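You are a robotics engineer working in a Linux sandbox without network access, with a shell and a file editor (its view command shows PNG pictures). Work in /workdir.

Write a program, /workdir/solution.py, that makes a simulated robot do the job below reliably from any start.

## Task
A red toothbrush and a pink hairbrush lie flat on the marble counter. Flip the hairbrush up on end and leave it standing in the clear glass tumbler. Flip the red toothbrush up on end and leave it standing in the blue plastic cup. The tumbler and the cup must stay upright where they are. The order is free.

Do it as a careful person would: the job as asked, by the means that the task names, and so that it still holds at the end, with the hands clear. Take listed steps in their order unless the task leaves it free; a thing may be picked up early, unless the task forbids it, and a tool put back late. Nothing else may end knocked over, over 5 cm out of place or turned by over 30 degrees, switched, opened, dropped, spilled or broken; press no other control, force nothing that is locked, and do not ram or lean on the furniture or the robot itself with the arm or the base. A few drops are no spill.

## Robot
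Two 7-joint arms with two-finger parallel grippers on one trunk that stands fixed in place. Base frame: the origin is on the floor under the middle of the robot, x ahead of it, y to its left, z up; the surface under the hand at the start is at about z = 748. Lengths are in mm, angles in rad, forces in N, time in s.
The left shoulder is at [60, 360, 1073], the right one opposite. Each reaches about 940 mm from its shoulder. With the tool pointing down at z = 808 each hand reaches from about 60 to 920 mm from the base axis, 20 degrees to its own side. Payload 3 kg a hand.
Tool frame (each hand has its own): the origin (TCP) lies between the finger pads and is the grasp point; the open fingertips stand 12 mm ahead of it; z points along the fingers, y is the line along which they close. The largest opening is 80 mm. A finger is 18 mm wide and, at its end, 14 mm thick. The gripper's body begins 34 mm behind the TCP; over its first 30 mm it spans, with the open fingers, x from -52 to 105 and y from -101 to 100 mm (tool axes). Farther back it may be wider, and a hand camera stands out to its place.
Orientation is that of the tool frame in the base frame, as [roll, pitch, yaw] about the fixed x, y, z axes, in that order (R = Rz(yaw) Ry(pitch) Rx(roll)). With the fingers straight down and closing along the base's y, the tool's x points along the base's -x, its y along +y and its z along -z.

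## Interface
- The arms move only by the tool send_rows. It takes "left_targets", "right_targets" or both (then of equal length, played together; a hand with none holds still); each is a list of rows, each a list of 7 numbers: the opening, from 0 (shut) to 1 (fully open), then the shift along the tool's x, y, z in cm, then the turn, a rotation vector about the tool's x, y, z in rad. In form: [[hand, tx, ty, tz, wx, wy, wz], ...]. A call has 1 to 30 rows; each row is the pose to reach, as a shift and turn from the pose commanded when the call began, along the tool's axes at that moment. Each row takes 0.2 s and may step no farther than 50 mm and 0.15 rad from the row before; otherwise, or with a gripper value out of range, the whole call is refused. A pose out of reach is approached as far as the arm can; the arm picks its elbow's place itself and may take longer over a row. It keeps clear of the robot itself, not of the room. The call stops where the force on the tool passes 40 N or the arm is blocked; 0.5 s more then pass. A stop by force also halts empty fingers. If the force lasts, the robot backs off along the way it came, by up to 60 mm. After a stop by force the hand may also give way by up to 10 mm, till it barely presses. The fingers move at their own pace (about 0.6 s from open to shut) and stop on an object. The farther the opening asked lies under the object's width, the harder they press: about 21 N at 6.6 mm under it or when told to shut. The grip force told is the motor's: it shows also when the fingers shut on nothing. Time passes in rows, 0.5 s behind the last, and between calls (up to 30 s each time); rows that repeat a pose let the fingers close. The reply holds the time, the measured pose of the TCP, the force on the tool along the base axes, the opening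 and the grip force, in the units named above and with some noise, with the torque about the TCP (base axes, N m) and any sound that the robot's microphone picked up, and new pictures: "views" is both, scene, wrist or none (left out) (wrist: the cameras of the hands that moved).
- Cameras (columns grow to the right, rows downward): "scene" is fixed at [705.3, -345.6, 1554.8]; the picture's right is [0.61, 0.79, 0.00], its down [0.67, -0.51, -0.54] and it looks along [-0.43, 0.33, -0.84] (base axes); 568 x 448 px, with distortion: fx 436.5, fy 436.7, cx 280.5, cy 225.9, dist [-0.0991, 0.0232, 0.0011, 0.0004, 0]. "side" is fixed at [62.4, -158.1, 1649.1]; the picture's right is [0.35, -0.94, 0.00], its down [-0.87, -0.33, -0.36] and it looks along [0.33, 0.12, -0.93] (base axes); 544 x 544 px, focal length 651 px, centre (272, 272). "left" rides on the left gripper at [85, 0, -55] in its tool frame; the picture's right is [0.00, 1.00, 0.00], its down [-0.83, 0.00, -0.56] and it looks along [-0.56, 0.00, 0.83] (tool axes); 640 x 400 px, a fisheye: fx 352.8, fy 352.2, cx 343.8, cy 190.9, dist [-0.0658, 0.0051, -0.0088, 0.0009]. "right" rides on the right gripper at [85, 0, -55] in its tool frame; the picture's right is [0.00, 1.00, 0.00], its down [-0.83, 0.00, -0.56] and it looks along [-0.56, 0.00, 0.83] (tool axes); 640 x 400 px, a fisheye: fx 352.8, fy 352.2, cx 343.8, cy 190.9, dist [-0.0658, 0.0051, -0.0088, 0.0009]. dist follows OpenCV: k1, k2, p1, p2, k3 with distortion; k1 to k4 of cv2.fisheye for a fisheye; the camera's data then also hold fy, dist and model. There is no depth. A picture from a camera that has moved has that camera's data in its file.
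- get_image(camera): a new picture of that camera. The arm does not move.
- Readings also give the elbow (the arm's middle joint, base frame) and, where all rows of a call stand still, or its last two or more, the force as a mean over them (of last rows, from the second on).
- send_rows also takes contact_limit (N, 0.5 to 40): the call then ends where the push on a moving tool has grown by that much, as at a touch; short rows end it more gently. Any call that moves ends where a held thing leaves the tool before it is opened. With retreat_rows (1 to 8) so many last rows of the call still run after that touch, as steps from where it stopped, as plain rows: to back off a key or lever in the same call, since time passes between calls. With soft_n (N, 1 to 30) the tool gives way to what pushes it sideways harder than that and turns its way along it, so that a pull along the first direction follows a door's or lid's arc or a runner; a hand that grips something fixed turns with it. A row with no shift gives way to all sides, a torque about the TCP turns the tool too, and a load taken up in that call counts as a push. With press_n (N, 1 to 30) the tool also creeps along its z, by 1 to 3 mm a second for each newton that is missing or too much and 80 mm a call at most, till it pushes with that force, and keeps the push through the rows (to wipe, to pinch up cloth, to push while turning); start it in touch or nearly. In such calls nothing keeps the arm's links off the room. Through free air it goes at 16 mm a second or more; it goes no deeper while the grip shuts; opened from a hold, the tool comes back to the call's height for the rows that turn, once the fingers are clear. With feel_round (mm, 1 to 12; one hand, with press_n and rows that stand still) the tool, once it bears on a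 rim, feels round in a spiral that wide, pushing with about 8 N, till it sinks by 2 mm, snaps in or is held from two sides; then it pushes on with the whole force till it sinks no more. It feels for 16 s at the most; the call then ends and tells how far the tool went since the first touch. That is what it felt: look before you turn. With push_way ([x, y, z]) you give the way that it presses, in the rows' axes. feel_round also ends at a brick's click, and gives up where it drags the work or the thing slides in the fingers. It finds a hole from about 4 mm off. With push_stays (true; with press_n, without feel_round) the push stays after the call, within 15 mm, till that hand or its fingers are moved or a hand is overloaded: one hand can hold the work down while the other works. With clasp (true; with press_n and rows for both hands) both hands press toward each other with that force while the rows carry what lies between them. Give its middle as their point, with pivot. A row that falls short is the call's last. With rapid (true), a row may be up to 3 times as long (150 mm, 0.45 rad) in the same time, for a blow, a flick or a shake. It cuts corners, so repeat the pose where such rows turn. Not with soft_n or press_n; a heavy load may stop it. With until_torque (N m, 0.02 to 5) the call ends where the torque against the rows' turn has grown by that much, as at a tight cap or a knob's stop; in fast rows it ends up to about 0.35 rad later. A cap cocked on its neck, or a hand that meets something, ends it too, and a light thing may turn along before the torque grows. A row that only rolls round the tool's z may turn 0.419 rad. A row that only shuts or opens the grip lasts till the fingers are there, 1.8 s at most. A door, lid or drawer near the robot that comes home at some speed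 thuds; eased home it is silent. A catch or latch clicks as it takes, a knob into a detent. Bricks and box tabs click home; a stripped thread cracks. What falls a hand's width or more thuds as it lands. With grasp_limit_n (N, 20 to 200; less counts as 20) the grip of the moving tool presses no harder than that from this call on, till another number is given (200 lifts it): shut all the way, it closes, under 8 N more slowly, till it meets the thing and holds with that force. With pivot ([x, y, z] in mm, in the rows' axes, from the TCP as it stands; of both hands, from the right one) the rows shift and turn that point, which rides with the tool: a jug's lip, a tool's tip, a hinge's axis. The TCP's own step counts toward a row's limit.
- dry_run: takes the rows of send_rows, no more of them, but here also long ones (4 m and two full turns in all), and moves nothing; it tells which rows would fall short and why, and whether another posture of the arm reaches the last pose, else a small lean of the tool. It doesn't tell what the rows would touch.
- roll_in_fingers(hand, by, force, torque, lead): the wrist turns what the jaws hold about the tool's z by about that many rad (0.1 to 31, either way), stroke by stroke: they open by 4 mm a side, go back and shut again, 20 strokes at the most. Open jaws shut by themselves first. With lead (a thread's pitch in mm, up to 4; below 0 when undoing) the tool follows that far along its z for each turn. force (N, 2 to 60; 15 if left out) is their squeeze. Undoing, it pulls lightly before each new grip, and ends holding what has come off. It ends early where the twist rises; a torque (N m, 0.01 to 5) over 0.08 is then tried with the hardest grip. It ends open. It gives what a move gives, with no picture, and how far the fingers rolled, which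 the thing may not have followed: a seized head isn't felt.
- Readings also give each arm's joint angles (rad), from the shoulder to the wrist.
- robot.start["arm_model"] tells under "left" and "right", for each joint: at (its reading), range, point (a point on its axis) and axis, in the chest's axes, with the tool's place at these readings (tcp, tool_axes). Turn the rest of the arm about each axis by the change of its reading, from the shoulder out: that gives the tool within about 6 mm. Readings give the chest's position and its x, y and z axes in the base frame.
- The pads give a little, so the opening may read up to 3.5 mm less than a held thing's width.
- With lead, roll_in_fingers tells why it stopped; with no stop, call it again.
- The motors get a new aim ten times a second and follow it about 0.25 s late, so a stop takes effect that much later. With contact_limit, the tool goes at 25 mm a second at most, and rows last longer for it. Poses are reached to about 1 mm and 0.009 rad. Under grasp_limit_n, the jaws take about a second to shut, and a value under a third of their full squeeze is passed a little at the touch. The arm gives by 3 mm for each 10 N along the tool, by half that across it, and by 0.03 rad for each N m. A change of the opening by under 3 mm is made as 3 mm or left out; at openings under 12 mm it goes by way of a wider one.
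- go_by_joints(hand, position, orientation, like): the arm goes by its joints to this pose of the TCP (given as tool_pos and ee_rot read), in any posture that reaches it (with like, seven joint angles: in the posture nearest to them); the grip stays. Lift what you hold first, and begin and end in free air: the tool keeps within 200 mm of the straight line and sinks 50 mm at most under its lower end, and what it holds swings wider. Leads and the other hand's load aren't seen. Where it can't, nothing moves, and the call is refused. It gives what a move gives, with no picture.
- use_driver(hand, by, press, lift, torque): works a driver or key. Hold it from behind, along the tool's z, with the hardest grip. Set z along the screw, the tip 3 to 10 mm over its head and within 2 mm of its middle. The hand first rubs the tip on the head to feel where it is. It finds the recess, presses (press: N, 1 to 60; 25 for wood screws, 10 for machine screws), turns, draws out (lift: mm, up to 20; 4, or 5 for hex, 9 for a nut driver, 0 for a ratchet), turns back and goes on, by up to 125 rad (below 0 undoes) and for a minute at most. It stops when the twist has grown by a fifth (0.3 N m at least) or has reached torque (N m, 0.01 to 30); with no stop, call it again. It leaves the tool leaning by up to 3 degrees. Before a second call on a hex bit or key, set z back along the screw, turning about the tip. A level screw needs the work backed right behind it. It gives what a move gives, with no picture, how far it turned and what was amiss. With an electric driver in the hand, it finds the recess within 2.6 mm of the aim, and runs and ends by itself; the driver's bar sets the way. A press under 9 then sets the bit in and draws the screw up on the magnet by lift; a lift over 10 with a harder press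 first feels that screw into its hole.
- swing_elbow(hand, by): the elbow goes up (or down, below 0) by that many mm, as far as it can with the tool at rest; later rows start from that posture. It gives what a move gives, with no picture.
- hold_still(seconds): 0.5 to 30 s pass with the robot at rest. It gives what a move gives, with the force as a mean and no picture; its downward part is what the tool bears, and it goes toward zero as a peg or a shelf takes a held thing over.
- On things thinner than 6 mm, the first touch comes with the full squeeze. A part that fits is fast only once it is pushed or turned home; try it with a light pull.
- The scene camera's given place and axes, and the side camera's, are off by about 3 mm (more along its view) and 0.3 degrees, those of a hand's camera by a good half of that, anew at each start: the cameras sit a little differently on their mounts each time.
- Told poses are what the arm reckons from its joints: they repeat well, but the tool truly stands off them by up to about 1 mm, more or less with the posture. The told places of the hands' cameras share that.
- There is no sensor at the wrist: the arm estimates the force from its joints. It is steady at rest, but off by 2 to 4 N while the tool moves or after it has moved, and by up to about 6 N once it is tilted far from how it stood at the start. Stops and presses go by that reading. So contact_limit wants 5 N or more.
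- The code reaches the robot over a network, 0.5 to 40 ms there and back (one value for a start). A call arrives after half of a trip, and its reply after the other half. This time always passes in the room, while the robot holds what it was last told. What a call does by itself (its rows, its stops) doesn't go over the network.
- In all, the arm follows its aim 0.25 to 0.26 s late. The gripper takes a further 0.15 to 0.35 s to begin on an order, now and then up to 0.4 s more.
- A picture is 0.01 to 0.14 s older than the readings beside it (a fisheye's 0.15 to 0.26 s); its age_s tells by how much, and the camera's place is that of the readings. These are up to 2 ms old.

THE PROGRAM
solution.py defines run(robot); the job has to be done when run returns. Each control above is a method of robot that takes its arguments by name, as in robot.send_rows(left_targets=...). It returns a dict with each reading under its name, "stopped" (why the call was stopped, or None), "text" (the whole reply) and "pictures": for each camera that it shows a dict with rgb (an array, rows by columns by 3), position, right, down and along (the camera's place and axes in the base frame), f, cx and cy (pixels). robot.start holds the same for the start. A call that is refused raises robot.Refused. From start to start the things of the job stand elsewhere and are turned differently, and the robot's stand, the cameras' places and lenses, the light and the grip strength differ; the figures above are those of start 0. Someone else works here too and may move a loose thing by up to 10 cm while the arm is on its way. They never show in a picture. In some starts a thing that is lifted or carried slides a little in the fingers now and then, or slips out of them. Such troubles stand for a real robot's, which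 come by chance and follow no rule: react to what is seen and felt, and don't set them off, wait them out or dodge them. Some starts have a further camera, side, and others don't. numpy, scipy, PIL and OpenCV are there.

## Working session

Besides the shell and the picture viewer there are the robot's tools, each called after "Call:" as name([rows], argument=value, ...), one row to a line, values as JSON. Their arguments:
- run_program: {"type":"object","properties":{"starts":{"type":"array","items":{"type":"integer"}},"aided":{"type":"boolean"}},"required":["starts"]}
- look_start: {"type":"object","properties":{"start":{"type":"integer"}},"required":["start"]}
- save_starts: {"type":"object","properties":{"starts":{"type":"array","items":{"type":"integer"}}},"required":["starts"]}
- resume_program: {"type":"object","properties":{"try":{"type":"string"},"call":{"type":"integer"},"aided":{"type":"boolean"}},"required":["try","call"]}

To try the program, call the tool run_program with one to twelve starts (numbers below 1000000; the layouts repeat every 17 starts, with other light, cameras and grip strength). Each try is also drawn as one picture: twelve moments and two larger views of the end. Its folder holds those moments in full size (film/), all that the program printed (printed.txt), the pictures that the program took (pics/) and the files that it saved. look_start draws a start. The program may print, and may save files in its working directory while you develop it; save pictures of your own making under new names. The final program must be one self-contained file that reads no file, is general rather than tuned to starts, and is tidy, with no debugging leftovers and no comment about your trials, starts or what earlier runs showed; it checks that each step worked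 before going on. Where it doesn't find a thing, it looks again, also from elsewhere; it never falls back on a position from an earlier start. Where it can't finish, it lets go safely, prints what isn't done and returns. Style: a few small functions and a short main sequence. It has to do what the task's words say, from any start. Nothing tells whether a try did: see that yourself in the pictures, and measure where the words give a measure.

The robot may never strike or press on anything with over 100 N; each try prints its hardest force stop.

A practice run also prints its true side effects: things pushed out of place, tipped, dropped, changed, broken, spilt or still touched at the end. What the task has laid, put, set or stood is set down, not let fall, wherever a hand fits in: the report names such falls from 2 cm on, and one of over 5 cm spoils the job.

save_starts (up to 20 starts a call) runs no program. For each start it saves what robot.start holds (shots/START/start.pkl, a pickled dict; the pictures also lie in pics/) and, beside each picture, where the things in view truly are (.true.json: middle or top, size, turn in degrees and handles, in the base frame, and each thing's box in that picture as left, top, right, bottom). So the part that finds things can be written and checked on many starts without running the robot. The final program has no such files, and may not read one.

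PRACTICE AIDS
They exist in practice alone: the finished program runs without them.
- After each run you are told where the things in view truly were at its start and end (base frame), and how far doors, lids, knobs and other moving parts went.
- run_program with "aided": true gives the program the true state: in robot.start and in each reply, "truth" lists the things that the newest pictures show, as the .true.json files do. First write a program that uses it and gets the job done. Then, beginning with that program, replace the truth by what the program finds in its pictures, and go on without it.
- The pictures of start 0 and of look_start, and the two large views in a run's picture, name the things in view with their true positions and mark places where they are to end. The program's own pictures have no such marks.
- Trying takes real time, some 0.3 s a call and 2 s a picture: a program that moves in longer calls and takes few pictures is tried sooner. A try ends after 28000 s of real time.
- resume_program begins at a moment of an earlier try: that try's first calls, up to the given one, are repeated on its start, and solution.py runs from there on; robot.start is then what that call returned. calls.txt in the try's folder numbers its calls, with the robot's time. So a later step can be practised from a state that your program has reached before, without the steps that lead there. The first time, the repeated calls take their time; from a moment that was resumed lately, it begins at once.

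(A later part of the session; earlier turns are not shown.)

Call:
run_program(starts=[1,2,4,5,6,7,9,10,11,12,14,15], aided=true)

```text
start 1: the program ran to its end; ended at 106 s after 82 calls; force stops 0; side effects: none; picture: runs/014_start1/film.png
truly, at the start (base frame, mm): hairbrush middle [342.0, 251.0, 768.0], turned -91.0 degrees; tumbler top [462.0, 90.0, 760.0], turned 136.0 degrees; toothbrush middle [266.0, 88.0, 756.0], turned -97.0 degrees; beaker top [377.0, -112.0, 752.0], turned -169.0 degrees; plastic cup middle [377.0, -112.0, 798.0], turned -169.0 degrees; bar of soap middle [785.0, -200.0, 772.0], turned -81.0 degrees; lid middle [895.0, -185.0, 949.0], turned -80.0 degrees; tumbler middle [462.0, 90.0, 794.0], turned 136.0 degrees; soap dish middle [785.0, -200.0, 760.0], turned -85.0 degrees; tap lever middle [848.0, 497.0, 844.0], turned to -0.0 degrees (shut 0.0, open 40.0); soap pump bottle pump middle [897.0, -61.0, 906.0], slid to -0.0 (shut 0.0, open 13.0); tap temperature dial middle [867.0, 496.0, 836.0], turned to 0.0 degrees (shut 0.0, open 90.0); top vanity drawer middle [498.0, -283.0, 653.0], slid to 0.0 (shut 0.0, open 575.0); blue cloth middle [609.0, -434.0, 749.0], its own corners [[462.0, -579.0, 749.0], [743.0, -581.0, 749.0], [751.0, -298.0, 749.0], [469.0, -295.0, 749.0]], 100% lying open; mouthwash bottle middle [895.0, -185.0, 854.0], turned -80.0 degrees; sponge middle [798.0, -337.0, 764.0]
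truly, at the end (base frame, mm): hairbrush middle [486.0, 74.0, 865.0], turned -37.0 degrees; tumbler top [462.0, 90.0, 760.0], turned 136.0 degrees; toothbrush middle [368.0, -129.0, 838.0], turned -105.0 degrees; beaker top [377.0, -112.0, 752.0], turned -169.0 degrees
truly, parts that move: tap lever turns from 0 (shut) to 40 (open) degrees: -0 at the start, -0 to -0 on the way, -0 at the end; soap pump bottle pump slides from 0 (shut) to 13 (open) mm: -0 at the start, -0 to -0 on the way, -0 at the end; tap temperature dial turns from 0 (shut) to 90 (open) degrees: 0 at the start, 0 to 0 on the way, 0 at the end; top vanity drawer slides from 0 (shut) to 575 (open) mm: 0 at the start, 0 to 0 on the way, 0 at the end; second vanity drawer slides from 0 (shut) to 575 (open) mm: 0 at the start, 0 to 0 on the way, 0 at the end; socket switch turns from -7 (shut) to 7 (open) degrees: -7 at the start, -7 to -7 on the way, -7 at the end
Done: the toothbrush stands in the plastic cup.
Done: the hairbrush stands in the tumbler.

start 2: the program ran to its end; ended at 221 s after 156 calls; force stops 0; side effects: none; picture: runs/014_start2/film.png
truly, at the start (base frame, mm): hairbrush middle [272.0, 180.0, 768.0], turned -111.0 degrees; tumbler top [474.0, 120.0, 760.0], turned -72.0 degrees; toothbrush middle [309.0, 1.0, 756.0], turned -174.0 degrees; beaker top [402.0, -215.0, 752.0], turned 29.0 degrees; plastic cup middle [402.0, -215.0, 798.0], turned 29.0 degrees; tumbler middle [474.0, 120.0, 794.0], turned -72.0 degrees; blue cloth middle [609.0, -384.0, 749.0], its own corners [[462.0, -529.0, 749.0], [743.0, -531.0, 749.0], [751.0, -248.0, 749.0], [469.0, -245.0, 749.0]], 100% lying open; top vanity drawer middle [498.0, -233.0, 653.0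], slid to 0.0 (shut 0.0, open 575.0); bar of soap middle [785.0, -150.0, 772.0], turned -81.0 degrees; sponge middle [798.0, -287.0, 764.0]; soap dish middle [785.0, -150.0, 760.0], turned -85.0 degrees; lid middle [895.0, -135.0, 949.0], turned -80.0 degrees; spray bottle trigger middle [833.0, -467.0, 973.0], turned to -0.0 degrees (shut 0.0, open 20.0); toothbrush middle [875.0, -336.0, 846.0], turned 134.0 degrees; mouthwash bottle middle [895.0, -135.0, 854.0], turned -80.0 degrees
truly, at the end (base frame, mm): hairbrush middle [502.0, 111.0, 865.0], turned -18.0 degrees; tumbler top [474.0, 120.0, 760.0], turned -72.0 degrees; toothbrush middle [388.0, -204.0, 838.0], turned 147.0 degrees; beaker top [402.0, -215.0, 752.0], turned 29.0 degrees; socket switch middle [620.0, -535.0, 1147.0], turned to -7.0 degrees (shut -7.0, open 7.0); plastic cup middle [402.0, -215.0, 798.0], turned 29.0 degrees
truly, parts that move: top vanity drawer slides from 0 (shut) to 575 (open) mm: 0 at the start, 0 to 0 on the way, 0 at the end; spray bottle trigger turns from 0 (shut) to 20 (open) degrees: -0 at the start, -0 to -0 on the way, -0 at the end; socket switch turns from -7 (shut) to 7 (open) degrees: -7 at the start, -7 to -7 on the way, -7 at the end; tap lever turns from 0 (shut) to 40 (open) degrees: -0 at the start, -0 to -0 on the way, -0 at the end; soap pump bottle pump slides from 0 (shut) to 13 (open) mm: -0 at the start, -0 to -0 on the way, -0 at the end; second vanity drawer slides from 0 (shut) to 575 (open) mm: 0 at the start, 0 to 0 on the way, 0 at the end
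Setback: the toothbrush slipped out of the fingers.
Setback: the toothbrush slipped out of the fingers.
Setback: the toothbrush slipped out of the fingers.
Done: the toothbrush stands in the plastic cup.
Done: the hairbrush stands in the tumbler.

start 4: the program ran to its end; ended at 207 s after 149 calls; force stops 0; side effects: beaker tipped; beaker was pushed out of place; picture: runs/014_start4/film.png
truly, at the start (base frame, mm): hairbrush middle [335.0, 391.0, 768.0], turned 84.0 degrees; tumbler top [296.0, -56.0, 760.0], turned 38.0 degrees; toothbrush middle [334.0, -291.0, 756.0], turned 165.0 degrees; beaker top [434.0, -102.0, 752.0], turned 39.0 degrees; plastic cup middle [434.0, -102.0, 798.0], turned 39.0 degrees; tumbler middle [296.0, -56.0, 794.0], turned 38.0 degrees; blue cloth middle [609.0, -384.0, 749.0], its own corners [[462.0, -529.0, 749.0], [743.0, -531.0, 749.0], [751.0, -248.0, 749.0], [469.0, -245.0, 749.0]], 100% lying open; top vanity drawer middle [498.0, -233.0, 653.0], slid to 0.0 (shut 0.0, open 575.0); bar of soap middle [785.0, -150.0, 772.0], turned -81.0 degrees; soap dish middle [785.0, -150.0, 760.0], turned -85.0 degrees; sponge middle [798.0, -287.0, 764.0]; lid middle [895.0, -135.0, 949.0], turned -80.0 degrees; mouthwash bottle middle [895.0, -135.0, 854.0], turned -80.0 degrees; spray bottle trigger middle [833.0, -467.0, 973.0], turned to -0.0 degrees (shut 0.0, open 20.0); toothbrush middle [875.0, -336.0, 846.0], turned 134.0 degrees; soap pump bottle pump middle [897.0, -11.0, 906.0], slid to -0.0 (shut 0.0, open 13.0)
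truly, at the end (base frame, mm): hairbrush middle [324.0, -64.0, 865.0], turned -20.0 degrees; tumbler top [296.0, -56.0, 760.0], turned 38.0 degrees; toothbrush middle [207.0, -160.0, 749.0], turned -104.0 degrees; beaker top [374.0, -142.0, 777.0], turned 89.0 degrees; socket switch middle [620.0, -535.0, 1147.0], turned to -7.0 degrees (shut -7.0, open 7.0)
truly, parts that move: top vanity drawer slides from 0 (shut) to 575 (open) mm: 0 at the start, 0 to 0 on the way, 0 at the end; spray bottle trigger turns from 0 (shut) to 20 (open) degrees: -0 at the start, -0 to -0 on the way, -0 at the end; soap pump bottle pump slides from 0 (shut) to 13 (open) mm: -0 at the start, -0 to -0 on the way, -0 at the end; socket switch turns from -7 (shut) to 7 (open) degrees: -7 at the start, -7 to -7 on the way, -7 at the end; second vanity drawer slides from 0 (shut) to 575 (open) mm: 0 at the start, 0 to 0 on the way, 0 at the end; third vanity drawer slides from 0 (shut) to 575 (open) mm: 0 at the start, 0 to 0 on the way, 0 at the end; towel ring turns from 0 (shut) to 100 (open) degrees: 0 at the start, 0 to 0 on the way, 0 at the end
Setback: the toothbrush slipped out of the fingers.
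Setback: the plastic cup could not be made out.
Setback: the brush slipped out of the fingers.
Not done: the toothbrush was not seen standing in the plastic cup.
Done: the hairbrush stands in the tumbler.

start 5: the program ran to its end; ended at 107 s after 81 calls; force stops 0; side effects: none; picture: runs/014_start5/film.png
truly, at the start (base frame, mm): hairbrush middle [434.0, 494.0, 768.0], turned 99.0 degrees; tumbler top [273.0, 0.0, 760.0], turned -13.0 degrees; toothbrush middle [358.0, -212.0, 756.0], turned -63.0 degrees; beaker top [391.0, -53.0, 752.0], turned -17.0 degrees; plastic cup middle [391.0, -53.0, 798.0], turned -17.0 degrees; bar of soap middle [785.0, -200.0, 772.0], turned -81.0 degrees; lid middle [895.0, -185.0, 949.0], turned -80.0 degrees; soap pump bottle pump middle [897.0, -61.0, 906.0], slid to -0.0 (shut 0.0, open 13.0); soap dish middle [785.0, -200.0, 760.0], turned -85.0 degrees; mouthwash bottle middle [895.0, -185.0, 854.0], turned -80.0 degrees; soap pump bottle middle [900.0, -70.0, 816.0], turned -75.0 degrees; sponge middle [798.0, -337.0, 764.0]; top vanity drawer middle [498.0, -283.0, 653.0], slid to 0.0 (shut 0.0, open 575.0); tap lever middle [848.0, 497.0, 844.0], turned to -0.0 degrees (shut 0.0, open 40.0); tumbler middle [273.0, 0.0, 794.0], turned -13.0 degrees; blue cloth middle [609.0, -434.0, 749.0], its own corners [[462.0, -579.0, 749.0], [743.0, -581.0, 749.0], [751.0, -298.0, 749.0], [469.0, -295.0, 749.0]], 100% lying open
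truly, at the end (base frame, mm): hairbrush middle [301.0, 8.0, 865.0], turned 16.0 degrees; tumbler top [273.0, 0.0, 760.0], turned -13.0 degrees; toothbrush middle [405.0, -65.0, 838.0], turned -45.0 degrees; beaker top [391.0, -53.0, 752.0], turned -16.0 degrees
truly, parts that move: soap pump bottle pump slides from 0 (shut) to 13 (open) mm: -0 at the start, -0 to -0 on the way, -0 at the end; top vanity drawer slides from 0 (shut) to 575 (open) mm: 0 at the start, 0 to 0 on the way, 0 at the end; tap lever turns from 0 (shut) to 40 (open) degrees: -0 at the start, -0 to -0 on the way, -0 at the end; second vanity drawer slides from 0 (shut) to 575 (open) mm: 0 at the start, 0 to 0 on the way, 0 at the end; third vanity drawer slides from 0 (shut) to 575 (open) mm: 0 at the start, 0 to 0 on the way, 0 at the end; socket switch turns from -7 (shut) to 7 (open) degrees: -7 at the start, -7 to -7 on the way, -7 at the end; towel ring turns from 0 (shut) to 100 (open) degrees: 0 at the start, 0 to 0 on the way, 0 at the end; tap temperature dial turns from 0 (shut) to 90 (open) degrees: 0 at the start, 0 to 0 on the way, 0 at the end
Done: the toothbrush stands in the plastic cup.
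Done: the hairbrush stands in the tumbler.

start 6: the program ran to its end; ended at 187 s after 137 calls; force stops 0; side effects: none; picture: runs/014_start6/film.png
truly, at the start (base frame, mm): hairbrush middle [358.0, 277.0, 768.0], turned -52.0 degrees; tumbler top [287.0, -151.0, 760.0], turned -150.0 degrees; toothbrush middle [396.0, -167.0, 756.0], turned -100.0 degrees; beaker top [404.0, -393.0, 752.0], turned -177.0 degrees; socket switch middle [620.0, -535.0, 1147.0], turned to -7.0 degrees (shut -7.0, open 7.0); plastic cup middle [404.0, -393.0, 798.0], turned -177.0 degrees; blue cloth middle [609.0, -384.0, 749.0], its own corners [[462.0, -529.0, 749.0], [743.0, -531.0, 749.0], [751.0, -248.0, 749.0], [470.0, -245.0, 749.0]], 100% lying open; spray bottle trigger middle [833.0, -467.0, 973.0], turned to -0.0 degrees (shut 0.0, open 20.0); tumbler middle [287.0, -151.0, 794.0], turned -150.0 degrees; soap pump bottle pump middle [897.0, -10.0, 906.0], slid to -0.0 (shut 0.0, open 13.0); bar of soap middle [785.0, -150.0, 772.0], turned -81.0 degrees; soap dish middle [785.0, -150.0, 760.0], turned -85.0 degrees; lid middle [895.0, -135.0, 949.0], turned -80.0 degrees; nail brush middle [778.0, -492.0, 765.0], turned -88.0 degrees
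truly, at the end (base frame, mm): hairbrush middle [295.0, -179.0, 865.0], turned -74.0 degrees; tumbler top [287.0, -151.0, 760.0], turned -150.0 degrees; toothbrush middle [418.0, -405.0, 838.0], turned -35.0 degrees; beaker top [404.0, -393.0, 752.0], turned -177.0 degrees; socket switch middle [620.0, -535.0, 1147.0], turned to -7.0 degrees (shut -7.0, open 7.0); plastic cup middle [404.0, -393.0, 798.0], turned -177.0 degrees
truly, parts that move: socket switch turns from -7 (shut) to 7 (open) degrees: -7 at the start, -7 to -7 on the way, -7 at the end; spray bottle trigger turns from 0 (shut) to 20 (open) degrees: -0 at the start, -0 to -0 on the way, -0 at the end; soap pump bottle pump slides from 0 (shut) to 13 (open) mm: -0 at the start, -0 to -0 on the way, -0 at the end; top vanity drawer slides from 0 (shut) to 575 (open) mm: 0 at the start, 0 to 0 on the way, 0 at the end; second vanity drawer slides from 0 (shut) to 575 (open) mm: 0 at the start, 0 to 0 on the way, 0 at the end; third vanity drawer slides from 0 (shut) to 575 (open) mm: 0 at the start, 0 to 0 on the way, 0 at the end; pop-up drain stopper slides from 0 (shut) to 10 (open) mm: -0 at the start, -0 to -0 on the way, -0 at the end; tap lever turns from 0 (shut) to 40 (open) degrees: -0 at the start, -0 to -0 on the way, -0 at the end
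Setback: the toothbrush no longer lies where it did.
Setback: the right arm was stopped: stopped (right hand): the arm was blocked (forearm on something outside); the commanded pose is now the measured one.
Done: the toothbrush stands in the plastic cup.
Done: the hairbrush stands in the tumbler.

start 7: the program ran to its end; ended at 154 s after 112 calls; force stops 0; side effects: none; picture: runs/014_start7/film.png
truly, at the start (base frame, mm): hairbrush middle [425.0, 393.0, 768.0], turned -141.0 degrees; tumbler top [458.0, -112.0, 760.0], turned 21.0 degrees; toothbrush middle [304.0, -292.0, 756.0], turned -76.0 degrees; beaker top [513.0, 0.0, 752.0], turned -22.0 degrees; tumbler middle [458.0, -112.0, 794.0], turned 21.0 degrees; plastic cup middle [513.0, 0.0, 798.0], turned -22.0 degrees; blue cloth middle [659.0, -384.0, 749.0], its own corners [[512.0, -529.0, 749.0], [793.0, -531.0, 749.0], [801.0, -248.0, 749.0], [520.0, -245.0, 749.0]], 100% lying open; bar of soap middle [835.0, -150.0, 772.0], turned -81.0 degrees; soap dish middle [835.0, -150.0, 760.0], turned -85.0 degrees; sponge middle [848.0, -287.0, 764.0]
truly, at the end (base frame, mm): hairbrush middle [450.0, -140.0, 865.0], turned -109.0 degrees; tumbler top [458.0, -112.0, 760.0], turned 21.0 degrees; toothbrush middle [531.0, 2.0, 838.0], turned -5.0 degrees; beaker top [512.0, 0.0, 752.0], turned -22.0 degrees
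truly, parts that move: spray bottle trigger turns from 0 (shut) to 20 (open) degrees: -0 at the start, -0 to -0 on the way, -0 at the end; soap pump bottle pump slides from 0 (shut) to 13 (open) mm: -0 at the start, -0 to -0 on the way, -0 at the end; socket switch turns from -7 (shut) to 7 (open) degrees: -7 at the start, -7 to -7 on the way, -7 at the end; towel ring turns from 0 (shut) to 100 (open) degrees: 0 at the start, 0 to 0 on the way, 0 at the end
Setback: the toothbrush no longer lies where it did.
Done: the toothbrush stands in the plastic cup.
Done: the hairbrush stands in the tumbler.

start 9: the program ran to its end; ended at 132 s after 105 calls; force stops 0; side effects: none; picture: runs/014_start9/film.png
truly, at the start (base frame, mm): hairbrush middle [336.0, 467.0, 768.0], turned -53.0 degrees; tumbler top [407.0, 118.0, 760.0], turned -132.0 degrees; toothbrush middle [294.0, -202.0, 756.0], turned -11.0 degrees; beaker top [260.0, -97.0, 752.0], turned 99.0 degrees; tumbler middle [407.0, 118.0, 794.0], turned -132.0 degrees; plastic cup middle [260.0, -97.0, 798.0], turned 99.0 degrees; top vanity drawer middle [498.0, -233.0, 653.0], slid to 0.0 (shut 0.0, open 575.0); bar of soap middle [785.0, -150.0, 772.0], turned -81.0 degrees; soap dish middle [785.0, -150.0, 760.0], turned -85.0 degrees; tap lever middle [848.0, 547.0, 844.0], turned to -0.0 degrees (shut 0.0, open 40.0); blue cloth middle [609.0, -384.0, 749.0], its own corners [[462.0, -529.0, 749.0], [743.0, -531.0, 749.0], [751.0, -248.0, 749.0], [470.0, -245.0, 749.0]], 100% lying open; tap temperature dial middle [867.0, 546.0, 836.0], turned to 0.0 degrees (shut 0.0, open 90.0); lid middle [895.0, -135.0, 949.0], turned -80.0 degrees; soap pump bottle pump middle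 [897.0, -10.0, 906.0], slid to -0.0 (shut 0.0, open 13.0); sponge middle [798.0, -287.0, 764.0]; mouthwash bottle middle [895.0, -135.0, 854.0], turned -80.0 degrees
truly, at the end (base frame, mm): hairbrush middle [396.0, 91.0, 865.0], turned -111.0 degrees; tumbler top [407.0, 118.0, 760.0], turned -132.0 degrees; toothbrush middle [278.0, -91.0, 838.0], turned 25.0 degrees; beaker top [260.0, -97.0, 752.0], turned 98.0 degrees; socket switch middle [620.0, -535.0, 1147.0], turned to -7.0 degrees (shut -7.0, open 7.0)
truly, parts that move: top vanity drawer slides from 0 (shut) to 575 (open) mm: 0 at the start, 0 to 0 on the way, 0 at the end; tap lever turns from 0 (shut) to 40 (open) degrees: -0 at the start, -0 to -0 on the way, -0 at the end; tap temperature dial turns from 0 (shut) to 90 (open) degrees: 0 at the start, 0 to 0 on the way, 0 at the end; soap pump bottle pump slides from 0 (shut) to 13 (open) mm: -0 at the start, -0 to -0 on the way, -0 at the end; socket switch turns from -7 (shut) to 7 (open) degrees: -7 at the start, -7 to -7 on the way, -7 at the end; second vanity drawer slides from 0 (shut) to 575 (open) mm: 0 at the start, 0 to 0 on the way, 0 at the end; third vanity drawer slides from 0 (shut) to 575 (open) mm: 0 at the start, 0 to 0 on the way, 0 at the end; towel ring turns from 0 (shut) to 100 (open) degrees: 0 at the start, 0 to 0 on the way, 0 at the end
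Setback: the hairbrush slipped out of the fingers.
Done: the toothbrush stands in the plastic cup.
Done: the hairbrush stands in the tumbler.

start 10: the program ran to its end; ended at 139 s after 105 calls; force stops 0; side effects: none; picture: runs/014_start10/film.png
truly, at the start (base frame, mm): hairbrush middle [448.0, 256.0, 768.0], turned -142.0 degrees; tumbler top [434.0, 67.0, 760.0], turned -93.0 degrees; toothbrush middle [378.0, -313.0, 756.0], turned -127.0 degrees; beaker top [432.0, -158.0, 752.0], turned -72.0 degrees; plastic cup middle [432.0, -158.0, 798.0], turned -72.0 degrees; tumbler middle [434.0, 67.0, 794.0], turned -93.0 degrees; top vanity drawer middle [598.0, -333.0, 653.0], slid to 0.0 (shut 0.0, open 575.0); blue cloth middle [709.0, -484.0, 749.0], its own corners [[562.0, -629.0, 749.0], [843.0, -631.0, 749.0], [851.0, -348.0, 749.0], [569.0, -345.0, 749.0]], 100% lying open
truly, at the end (base frame, mm): hairbrush middle [406.0, 74.0, 865.0], turned 166.0 degrees; tumbler top [434.0, 67.0, 760.0], turned -93.0 degrees; toothbrush middle [415.0, -163.0, 838.0], turned -160.0 degrees; beaker top [432.0, -158.0, 752.0], turned -72.0 degrees
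truly, parts that move: top vanity drawer slides from 0 (shut) to 575 (open) mm: 0 at the start, 0 to 0 on the way, 0 at the end; socket switch turns from -7 (shut) to 7 (open) degrees: -7 at the start, -7 to -7 on the way, -7 at the end; towel ring turns from 0 (shut) to 100 (open) degrees: 0 at the start, 0 to 0 on the way, 0 at the end; second vanity drawer slides from 0 (shut) to 575 (open) mm: 0 at the start, 0 to 0 on the way, 0 at the end; spray bottle trigger turns from 0 (shut) to 20 (open) degrees: -0 at the start, -0 to -0 on the way, -0 at the end; third vanity drawer slides from 0 (shut) to 575 (open) mm: 0 at the start, 0 to 0 on the way, 0 at the end
Done: the toothbrush stands in the plastic cup.
Done: the hairbrush stands in the tumbler.

start 11: the program ran to its end; ended at 202 s after 146 calls; force stops 0; side effects: none; picture: runs/014_start11/film.png
truly, at the start (base frame, mm): hairbrush middle [419.0, 270.0, 768.0], turned 11.0 degrees; tumbler top [257.0, 113.0, 760.0], turned 102.0 degrees; toothbrush middle [353.0, -69.0, 756.0], turned -26.0 degrees; beaker top [357.0, -189.0, 752.0], turned -120.0 degrees; plastic cup middle [357.0, -189.0, 798.0], turned -120.0 degrees; socket switch middle [620.0, -535.0, 1147.0], turned to -7.0 degrees (shut -7.0, open 7.0); blue cloth middle [609.0, -384.0, 749.0], its own corners [[462.0, -529.0, 749.0], [743.0, -531.0, 749.0], [751.0, -248.0, 749.0], [469.0, -245.0, 749.0]], 100% lying open; bar of soap middle [785.0, -150.0, 772.0], turned -81.0 degrees; lid middle [895.0, -135.0, 949.0], turned -80.0 degrees; tumbler middle [257.0, 113.0, 794.0], turned 102.0 degrees; soap dish middle [785.0, -150.0, 760.0], turned -85.0 degrees; sponge middle [798.0, -287.0, 764.0]; tap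 lever middle [848.0, 547.0, 844.0], turned to -0.0 degrees (shut 0.0, open 40.0)
truly, at the end (base frame, mm): hairbrush middle [286.0, 115.0, 865.0], turned 3.0 degrees; tumbler top [257.0, 113.0, 760.0], turned 102.0 degrees; toothbrush middle [356.0, -207.0, 838.0], turned -86.0 degrees; beaker top [357.0, -189.0, 752.0], turned -120.0 degrees; socket switch middle [620.0, -535.0, 1147.0], turned to -7.0 degrees (shut -7.0, open 7.0)
truly, parts that move: socket switch turns from -7 (shut) to 7 (open) degrees: -7 at the start, -7 to -7 on the way, -7 at the end; tap lever turns from 0 (shut) to 40 (open) degrees: -0 at the start, -0 to -0 on the way, -0 at the end; pop-up drain stopper slides from 0 (shut) to 10 (open) mm: -0 at the start, -0 to -0 on the way, -0 at the end; soap pump bottle pump slides from 0 (shut) to 13 (open) mm: -0 at the start, -0 to -0 on the way, -0 at the end; spray bottle trigger turns from 0 (shut) to 20 (open) degrees: -0 at the start, -0 to -0 on the way, -0 at the end
Setback: the tumbler could not be made out.
Done: the toothbrush stands in the plastic cup.
Done: the hairbrush stands in the tumbler.

start 12: the program ran to its end; ended at 235 s after 165 calls; force stops 0; side effects: none; picture: runs/014_start12/film.png
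truly, at the start (base frame, mm): hairbrush middle [424.0, 408.0, 768.0], turned 133.0 degrees; tumbler top [515.0, -13.0, 760.0], turned 147.0 degrees; toothbrush middle [404.0, -307.0, 756.0], turned -104.0 degrees; beaker top [494.0, -187.0, 752.0], turned -164.0 degrees; plastic cup middle [494.0, -187.0, 798.0], turned -164.0 degrees; tumbler middle [515.0, -13.0, 794.0], turned 147.0 degrees; blue cloth middle [659.0, -384.0, 749.0], its own corners [[512.0, -529.0, 749.0], [793.0, -531.0, 749.0], [801.0, -248.0, 749.0], [520.0, -245.0, 749.0]], 100% lying open; top vanity drawer middle [548.0, -233.0, 653.0], slid to 0.0 (shut 0.0, open 575.0); bar of soap middle [835.0, -150.0, 772.0], turned -81.0 degrees; soap dish middle [835.0, -150.0, 760.0], turned -85.0 degrees; sponge middle [848.0, -287.0, 764.0]; spray bottle trigger middle [883.0, -467.0, 973.0], turned to -0.0 degrees (shut 0.0, open 20.0); lid middle [945.0, -135.0, 949.0], turned -80.0 degrees; soap pump bottle pump middle [947.0, -10.0, 906.0], slid to -0.0 (shut 0.0, open 13.0)
truly, at the end (base frame, mm): hairbrush middle [543.0, -5.0, 865.0], turned 12.0 degrees; tumbler top [515.0, -13.0, 760.0], turned 147.0 degrees; toothbrush middle [512.0, -182.0, 838.0], turned 21.0 degrees; beaker top [494.0, -187.0, 752.0], turned -164.0 degrees
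truly, parts that move: top vanity drawer slides from 0 (shut) to 575 (open) mm: 0 at the start, 0 to 0 on the way, 0 at the end; spray bottle trigger turns from 0 (shut) to 20 (open) degrees: -0 at the start, -0 to -0 on the way, -0 at the end; soap pump bottle pump slides from 0 (shut) to 13 (open) mm: -0 at the start, -0 to -0 on the way, -0 at the end; second vanity drawer slides from 0 (shut) to 575 (open) mm: 0 at the start, 0 to 0 on the way, 0 at the end; third vanity drawer slides from 0 (shut) to 575 (open) mm: 0 at the start, 0 to 0 on the way, 0 at the end; towel ring turns from 0 (shut) to 100 (open) degrees: 0 at the start, 0 to 0 on the way, 0 at the end
Setback: the toothbrush no longer lies where it did.
Setback: the toothbrush slipped out of the fingers.
Setback: the toothbrush slipped out of the fingers.
Done: the toothbrush stands in the plastic cup.
Done: the hairbrush stands in the tumbler.

start 14: the program ran to its end; ended at 140 s after 109 calls; force stops 0; side effects: none; picture: runs/014_start14/film.png
truly, at the start (base frame, mm): hairbrush middle [651.0, 369.0, 768.0], turned 90.0 degrees; tumbler top [721.0, -4.0, 760.0], turned 168.0 degrees; toothbrush middle [525.0, -64.0, 756.0], turned 13.0 degrees; beaker top [648.0, -250.0, 752.0], turned -173.0 degrees; plastic cup middle [648.0, -250.0, 798.0], turned -173.0 degrees; tumbler middle [721.0, -4.0, 794.0], turned 168.0 degrees; top vanity drawer middle [748.0, -283.0, 653.0], slid to 0.0 (shut 0.0, open 575.0)
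truly, at the end (base frame, mm): hairbrush middle [744.0, 14.0, 865.0], turned 39.0 degrees; tumbler top [721.0, -4.0, 760.0], turned 168.0 degrees; toothbrush middle [660.0, -248.0, 838.0], turned 0.0 degrees; beaker top [641.0, -250.0, 752.0], turned -173.0 degrees
truly, parts that move: top vanity drawer slides from 0 (shut) to 575 (open) mm: 0 at the start, 0 to 0 on the way, 0 at the end; spray bottle trigger turns from 0 (shut) to 20 (open) degrees: -0 at the start, -0 to -0 on the way, -0 at the end; towel ring turns from 0 (shut) to 100 (open) degrees: 0 at the start, 0 to 0 on the way, 0 at the end; pop-up drain stopper slides from 0 (shut) to 10 (open) mm: -0 at the start, -0 to -0 on the way, -0 at the end; soap pump bottle pump slides from 0 (shut) to 13 (open) mm: -0 at the start, -0 to -0 on the way, -0 at the end
Done: the toothbrush stands in the plastic cup.
Done: the hairbrush stands in the tumbler.

start 15: the program ran to its end; ended at 109 s after 89 calls; force stops 0; side effects: none; picture: runs/014_start15/film.png
truly, at the start (base frame, mm): hairbrush middle [522.0, 292.0, 768.0], turned 114.0 degrees; tumbler top [508.0, -31.0, 760.0], turned 160.0 degrees; toothbrush middle [583.0, -193.0, 756.0], turned 34.0 degrees; beaker top [608.0, -333.0, 752.0], turned 173.0 degrees; plastic cup middle [608.0, -333.0, 798.0], turned 173.0 degrees; tumbler middle [508.0, -31.0, 794.0], turned 160.0 degrees
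truly, at the end (base frame, mm): hairbrush middle [532.0, -14.0, 865.0], turned 38.0 degrees; tumbler top [508.0, -31.0, 760.0], turned 160.0 degrees; toothbrush middle [617.0, -349.0, 838.0], turned -52.0 degrees; beaker top [608.0, -333.0, 752.0], turned 173.0 degrees
truly, parts that move: top vanity drawer slides from 0 (shut) to 575 (open) mm: 0 at the start, 0 to 0 on the way, 0 at the end; second vanity drawer slides from 0 (shut) to 575 (open) mm: 0 at the start, 0 to 0 on the way, 0 at the end; socket switch turns from -7 (shut) to 7 (open) degrees: -7 at the start, -7 to -7 on the way, -7 at the end; towel ring turns from 0 (shut) to 100 (open) degrees: 0 at the start, 0 to 0 on the way, 0 at the end
Done: the toothbrush stands in the plastic cup.
Done: the hairbrush stands in the tumbler.
```

```bash
cd /workdir && for s in 4 6 2; do echo "== $s"; grep -v '  survey' runs/014_start$s/trace.txt | cut -c1-150 | head -48; done
```

```text
== 4
   3.7 SURVEY missing [] cpu 5.5
   3.7 PLAN toothbrush left stand cost 11.0 d 132 tilt 20 side 1 toward -144 cpu 6.1
  25.2  watcher at [ 155. -278.  480.] cpu 0.1
  25.2    aim m0.92 s0.9 d4 err [-2. -1.  0. -1.  2.  0.]
  26.7    aim m0.88 s1.0 d1 err [-3.  0.  0. -2.  2.  0.]
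  31.4  pick None w 7.2
  37.6    insert plast OK n1 m0.69 s1.0 e0.26 [437. -99. 748.]  d6 err [3. 3.]
  37.6    held m0.50 s1.0 e0.46 butt [ 0.  -0.5 -0.2] deg [-0.2  0.1  0.3] err [  6.   2.   3. -13.  -6.   2.]
  43.6    insert plast OK n1 m0.73 s0.9 e0.23 [437. -98. 748.]  d6 err [3. 4.]
  43.6    held m0.56 s0.9 e0.50 butt [ 1.6 -2.6 -2.2] deg [-1.9 -1.7  1. ] err [ 2.  5.  4. -9. -7.  2.]
  47.0    stopped send_rows stopped in row 3 (left hand): the held thing left the tool; the commanded pose is now the measured one
  48.3 Setback: the toothbrush slipped out of the fingers.
  53.2    let_go tooth OK n9 m0.47 s1.0 e0.18 [ 365. -143.  753.] [-0.91 -0.41  0.  ] d341 err [ 0. -4.  0. -3.  2.  0.]
  71.2 SURVEY missing [] cpu 4.4
  71.2 PLAN toothbrush left stand cost 10.9 d 140 tilt 10 side -1 toward -162 cpu 1.2
  81.8  watcher at [  -5. -319.  480.] cpu 0.1
  81.8    aim m0.89 s0.7 d8 err [3. 1. 0. 2. 3. 0.]
  83.3    aim m0.85 s0.6 d3 err [6. 2. 0. 5. 4. 0.]
  87.9  pick None w 7.7
  94.3    insert plast NO n5 m0.29 s1.0 e0.01 [ 183. -305.  748.]  d268 err [-147. -147.]
  94.3 Setback: the plastic cup could not be made out.
 100.4    stopped send_rows stopped in row 4 (left hand): the force on the tool changed by as much as was asked; the commanded pose now lies on the ro
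 104.9  lay_back None w 7.4
 109.8    let_go tooth OK n9 m0.67 s1.0 e0.47 [233. -69. 753.] [-0.25 -0.97  0.  ] d384 err [ 1. -1.  0.  3. -2.  0.]
 119.5 SURVEY missing [] cpu 1.3
 119.5 PLAN hairbrush left stand cost 9.3 d 170 tilt 8 side 1 toward 0 cpu 2.1
 132.5  watcher at [ 152. -252.  309.] cpu 0.3
 132.5    aim m0.91 s1.0 d2 err [-2.  2.  0.  1.  1.  0.]
 134.1    aim m0.77 s1.0 d2 err [-1.  3.  0.  3.  2.  0.]
 139.5  pick None w 67.4
 139.5    stopped send_rows stopped in row 3 (left hand): the held thing left the tool; the commanded pose is now the measured one
 143.7 Setback: the brush slipped out of the fingers.
 149.1    let_go hairb OK n2 m0.79 s1.0 e0.23 [329. 281. 757.] [0.11 0.99 0.  ] d8 err [7. 7. 0. 3. 7. 0.]
 157.6 SURVEY missing [] cpu 0.9
 157.6 PLAN hairbrush left stand cost 9.3 d 171 tilt 16 side 1 toward -18 cpu 2.3
 170.5  watcher at [ 151. -254.  309.] cpu 0.3
 170.5    aim m0.89 s0.9 d3 err [1. 2. 0. 1. 2. 0.]
 172.3    aim m0.65 s1.0 d1 err [0. 2. 0. 1. 2. 0.]
 177.8  pick None w 67.2
 182.8    insert tumbl OK n1 m0.29 s1.0 e0.02 [299. -57. 748.]  d5 err [ 3. -1.]
 182.8    held m0.72 s1.0 e0.95 butt [-1.3 -4.6 -5. ] deg [-3.9 -1.4  1.5] err [-2. -2.  0. 26. -9. -1.]
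 188.5    insert tumbl OK n1 m0.29 s0.9 e0.02 [299. -57. 748.]  d6 err [ 3. -1.]
 188.5    held m0.66 s1.0 e0.80 butt [-0.  -3.8  4.1] deg [-2.7  1.1  1.3] err [-7. -3.  0. 28. -9. -4.]
 192.8  insert True w 67.2
 197.7    let_go hairb OK n8 m0.67 s1.0 e0.64 [272. -44. 761.] [ 0.54 -0.19  0.82] d31 err [ -4.   2.   1.  26.  -6. -17.]
 207.3 SURVEY missing [] cpu 0.7
 207.3 Not done: the toothbrush was not seen standing in the plastic cup.
 207.3 Done: the hairbrush stands in the tumbler.
== 6
   3.5 SURVEY missing [] cpu 5.5
   3.5 PLAN toothbrush right stand cost 10.9 d 144 tilt 30 side 1 toward -144 cpu 2.5
  20.1  watcher at [-270.  455.  444.] cpu 0.1
  20.1    aim m0.94 s0.9 d3 err [ 2. -2.  0. -1. -1.  0.]
  21.8    aim m-0.00 s1.0 d2 err [36. 55.  0. 33. 55.  0.]
  21.8 Setback: the toothbrush no longer lies where it did.
  25.1    let_go tooth OK n9 m0.86 s1.0 e0.69 [ 379. -131.  753.] [-0.18 -0.98  0.  ] d66 err [ 2. -1.  0. -3. -0.  0.]
  34.9 SURVEY missing [] cpu 1.0
  34.9 PLAN toothbrush left stand cost 10.5 d 140 tilt 10 side -1 toward -126 cpu 3.4
  47.4    stopped go_by_joints stopped (right hand): the arm was blocked (forearm on something outside); the commanded pose is now the measured one
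  47.4    posture off [ 0.43  0.59 -0.26  0.04 -0.29 -0.34 -0.14]
  50.2 Setback: the right arm was stopped: stopped (right hand): the arm was blocked (forearm on something outside); the commanded pose is now the mea
  53.0    posture off [ 0.17 -0.   -0.16  0.   -0.01 -0.    0.01]
  61.1 SURVEY missing [] cpu 0.9
  61.1 PLAN toothbrush left stand cost 11.0 d 140 tilt 10 side 1 toward -36 cpu 3.0
  82.9  watcher at [237.  -3. 396.] cpu 0.1
  82.9    aim m0.94 s1.0 d3 err [ 1. -0.  0. -0.  0.  0.]
  84.5    aim m0.91 s1.0 d3 err [1. 3. 0. 1. 3. 0.]
  89.4  pick None w 7.0
  95.4    insert plast OK n1 m0.78 s1.0 e0.26 [ 402. -391.  748.]  d2 err [-2.  2.]
  95.4    held m0.72 s1.0 e0.99 butt [-0.3 -2.  -0.9] deg [-0.8 -0.9  0.9] err [-6.  6. -4. 10. -8. -5.]
 100.7    insert plast OK n1 m0.70 s1.0 e0.21 [ 399. -390.  748.]  d3 err [-5.  3.]
 100.7    held m0.69 s1.0 e0.85 butt [-1.4  0.6 -2.7] deg [ 0.6 -1.5 -0.3] err [-2.  3. -5.  6. -3. -6.]
 105.0  insert True w 7.0
 110.0    let_go tooth OK n1 m0.81 s1.0 e0.59 [ 383. -379.  751.] [ 0.38 -0.29  0.88] d16 err [-2.  6.  0.  6. -9. -7.]
 123.2 SURVEY missing [] cpu 2.4
 123.2 PLAN hairbrush right stand cost 7.2 d 168 tilt -0 side 1 toward -72 cpu 2.8
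 140.0  watcher at [346. 193. 365.] cpu 0.2
 140.0    aim m0.87 s1.0 d6 err [ 4.  1.  0.  0. -2.  0.]
 142.3    aim m0.83 s1.0 d2 err [ 5. -2.  0.  2. -4.  0.]
 147.8  pick None w 67.2
 153.1    insert tumbl OK n1 m0.21 s1.0 e-0.01 [ 288. -154.  748.]  d3 err [ 1. -3.]
 153.1    held m0.73 s0.8 e0.59 butt [-0.5 -1.9  1.5] deg [-0.5  0.5  0.7] err [ -1.   8.   3.   9. -29.   0.]
 158.2    insert tumbl OK n1 m0.19 s0.9 e-0.02 [ 287. -154.  748.]  d3 err [ 0. -3.]
 158.2    held m0.72 s0.8 e0.57 butt [ 0.6 -0.3 -0.7] deg [ 0.9 -0.6  0.3] err [ -3.   8.   4.  11. -29.   0.]
 160.9    stopped send_rows stopped in row 2 (right hand): the force on the tool changed by as much as was asked; the commanded pose now lies on the r
 162.2  insert False w 67.2
 165.3    insert tumbl OK n1 m0.18 s1.0 e-0.02 [ 289. -154.  748.]  d4 err [ 2. -3.]
 165.3    held m0.72 s0.8 e0.58 butt [-0.1 -2.1  5.3] deg [-0.8  2.1  0.6] err [ -4.   7.   3.  10. -29.   0.]
 170.4    insert tumbl OK n1 m0.24 s0.9 e-0.00 [ 288. -156.  748.]  d5 err [ 1. -5.]
 170.4    held m0.72 s0.8 e0.57 butt [ 0.1 -1.4 -2.6] deg [ 0.2 -1.   0.4] err [ -5.   5.   3.  11. -27.   0.]
 174.7  insert True w 67.2
 179.7    let_go hairb OK n1 m0.80 s1.0 e0.73 [ 280. -125.  765.] [ 0.16 -0.54  0.82] d27 err [  0.   5.   5.   8. -24. -12.]
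 186.8 SURVEY missing [] cpu 2.4
 186.8 Done: the toothbrush stands in the plastic cup.
 186.8 Done: the hairbrush stands in the tumbler.
== 2
   3.4 SURVEY missing [] cpu 5.7
   3.4 PLAN hairbrush right stand cost 7.2 d 168 tilt -0 side 1 toward -18 cpu 3.2
  18.9  watcher at [  5. 290. 309.] cpu 0.2
  18.9    aim m0.92 s1.0 d3 err [ 0. -2.  0.  2. -2.  0.]
  20.6    aim m0.84 s1.0 d4 err [-3. -2.  0.  2. -4.  0.]
  26.0  pick None w 67.4
  31.6    insert tumbl OK n1 m0.55 s1.0 e0.15 [474. 121. 748.]  d3 err [-0.  1.]
  31.6    held m0.75 s1.0 e0.81 butt [ -0.5   0.2 -13.7] deg [ 0.7 -4.5 -0. ] err [-3. -2.  1. 25. -7.  2.]
  36.8    insert tumbl OK n1 m0.53 s0.9 e0.13 [474. 122. 748.]  d4 err [0. 2.]
  36.8    held m0.75 s1.0 e0.84 butt [-0.7 -2.   0.9] deg [-0.7  0.6  0.6] err [-6. -3.  1. 30. -8. -3.]
  41.0  insert True w 67.2
  45.8    let_go hairb OK n8 m0.66 s1.0 e0.62 [447. 132. 764.] [ 0.54 -0.19  0.82] d27 err [ -5.   5.   4.  23.  -6. -14.]
  53.4 SURVEY missing [] cpu 2.7
  53.4 PLAN toothbrush right stand cost 9.3 d 140 tilt 10 side 1 toward 144 cpu 3.1
  69.7  watcher at [194. 347. 374.] cpu 0.1
  69.7    aim m0.85 s1.0 d2 err [ 0. -2.  0.  0. -2.  0.]
  71.3    aim m0.90 s1.0 d2 err [-1. -2.  0. -1. -2.  0.]
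  76.1  pick None w 7.8
  76.1    stopped send_rows stopped in row 5 (right hand): the held thing left the tool; the commanded pose is now the measured one
  77.4 Setback: the toothbrush slipped out of the fingers.
  82.4    let_go tooth OK n2 m0.75 s1.0 e0.52 [395.   3. 753.] [-1.   -0.08  0.  ] d9 err [-0. -4.  0. -1. -0.  0.]
  91.2 SURVEY missing [] cpu 2.5
  91.2 PLAN toothbrush left stand cost 8.7 d 142 tilt 20 side 1 toward -108 cpu 2.8
 108.2  watcher at [ 201. -122.  396.] cpu 0.1
 108.2    aim m0.88 s1.0 d5 err [ 2. -1.  0.  1.  2.  0.]
 109.8    aim m0.84 s1.0 d4 err [ 5. -0.  0.  5.  2.  0.]
 114.4  pick None w 6.6
 114.4    stopped send_rows stopped in row 6 (left hand): the held thing left the tool; the commanded pose is now the measured one
 116.2 Setback: the toothbrush slipped out of the fingers.
 121.3    let_go tooth OK n2 m0.80 s1.0 e0.46 [412.  27. 753.] [-0.99 -0.14  0.  ] d24 err [ 1.  0.  0.  1. -0.  0.]
 131.1 SURVEY missing [] cpu 2.4
 131.1 PLAN toothbrush left stand cost 8.8 d 142 tilt 20 side 1 toward -108 cpu 2.7
 146.9  watcher at [ 115. -206.  396.] cpu 0.2
 146.9    aim m0.88 s1.0 d5 err [2. 0. 0. 2. 1. 0.]
 148.5    aim m0.86 s1.0 d2 err [4. 2. 0. 4. 1. 0.]
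 153.1  pick None w 6.8
 153.1    stopped send_rows stopped in row 6 (left hand): the held thing left the tool; the commanded pose is now the measured one
 154.8 Setback: the toothbrush slipped out of the fingers.
 159.8    let_go tooth OK n9 m0.79 s1.0 e0.31 [342.  18. 753.] [-1.   -0.09  0.  ] d74 err [-0. -0.  0. -0. -1.  0.]
 170.0 SURVEY missing [] cpu 2.5
 170.0 PLAN toothbrush right stand cost 9.7 d 140 tilt 10 side 1 toward 144 cpu 2.8
 185.2  watcher at [195. 347. 374.] cpu 0.2
 185.2    aim m0.80 s1.0 d3 err [ 0. -2.  0.  1. -4.  0.]
 186.8    aim m0.82 s1.0 d4 err [ 2. -2.  0.  2. -1.  0.]
 191.6  pick None w 7.2
 196.8    insert plast OK n1 m0.75 s1.0 e0.27 [ 402. -215.  748.]  d1 err [-0. -0.]
 196.8    held m0.57 s1.0 e0.66 butt [  2.2   3.5 -20.6] deg [ 1.7 -8.1 -0.8] err [ 0. -7. -2. -8.  7. -1.]
 203.0    insert plast OK n1 m0.75 s1.0 e0.27 [ 403. -215.  748.]  d2 err [ 1. -0.]
```

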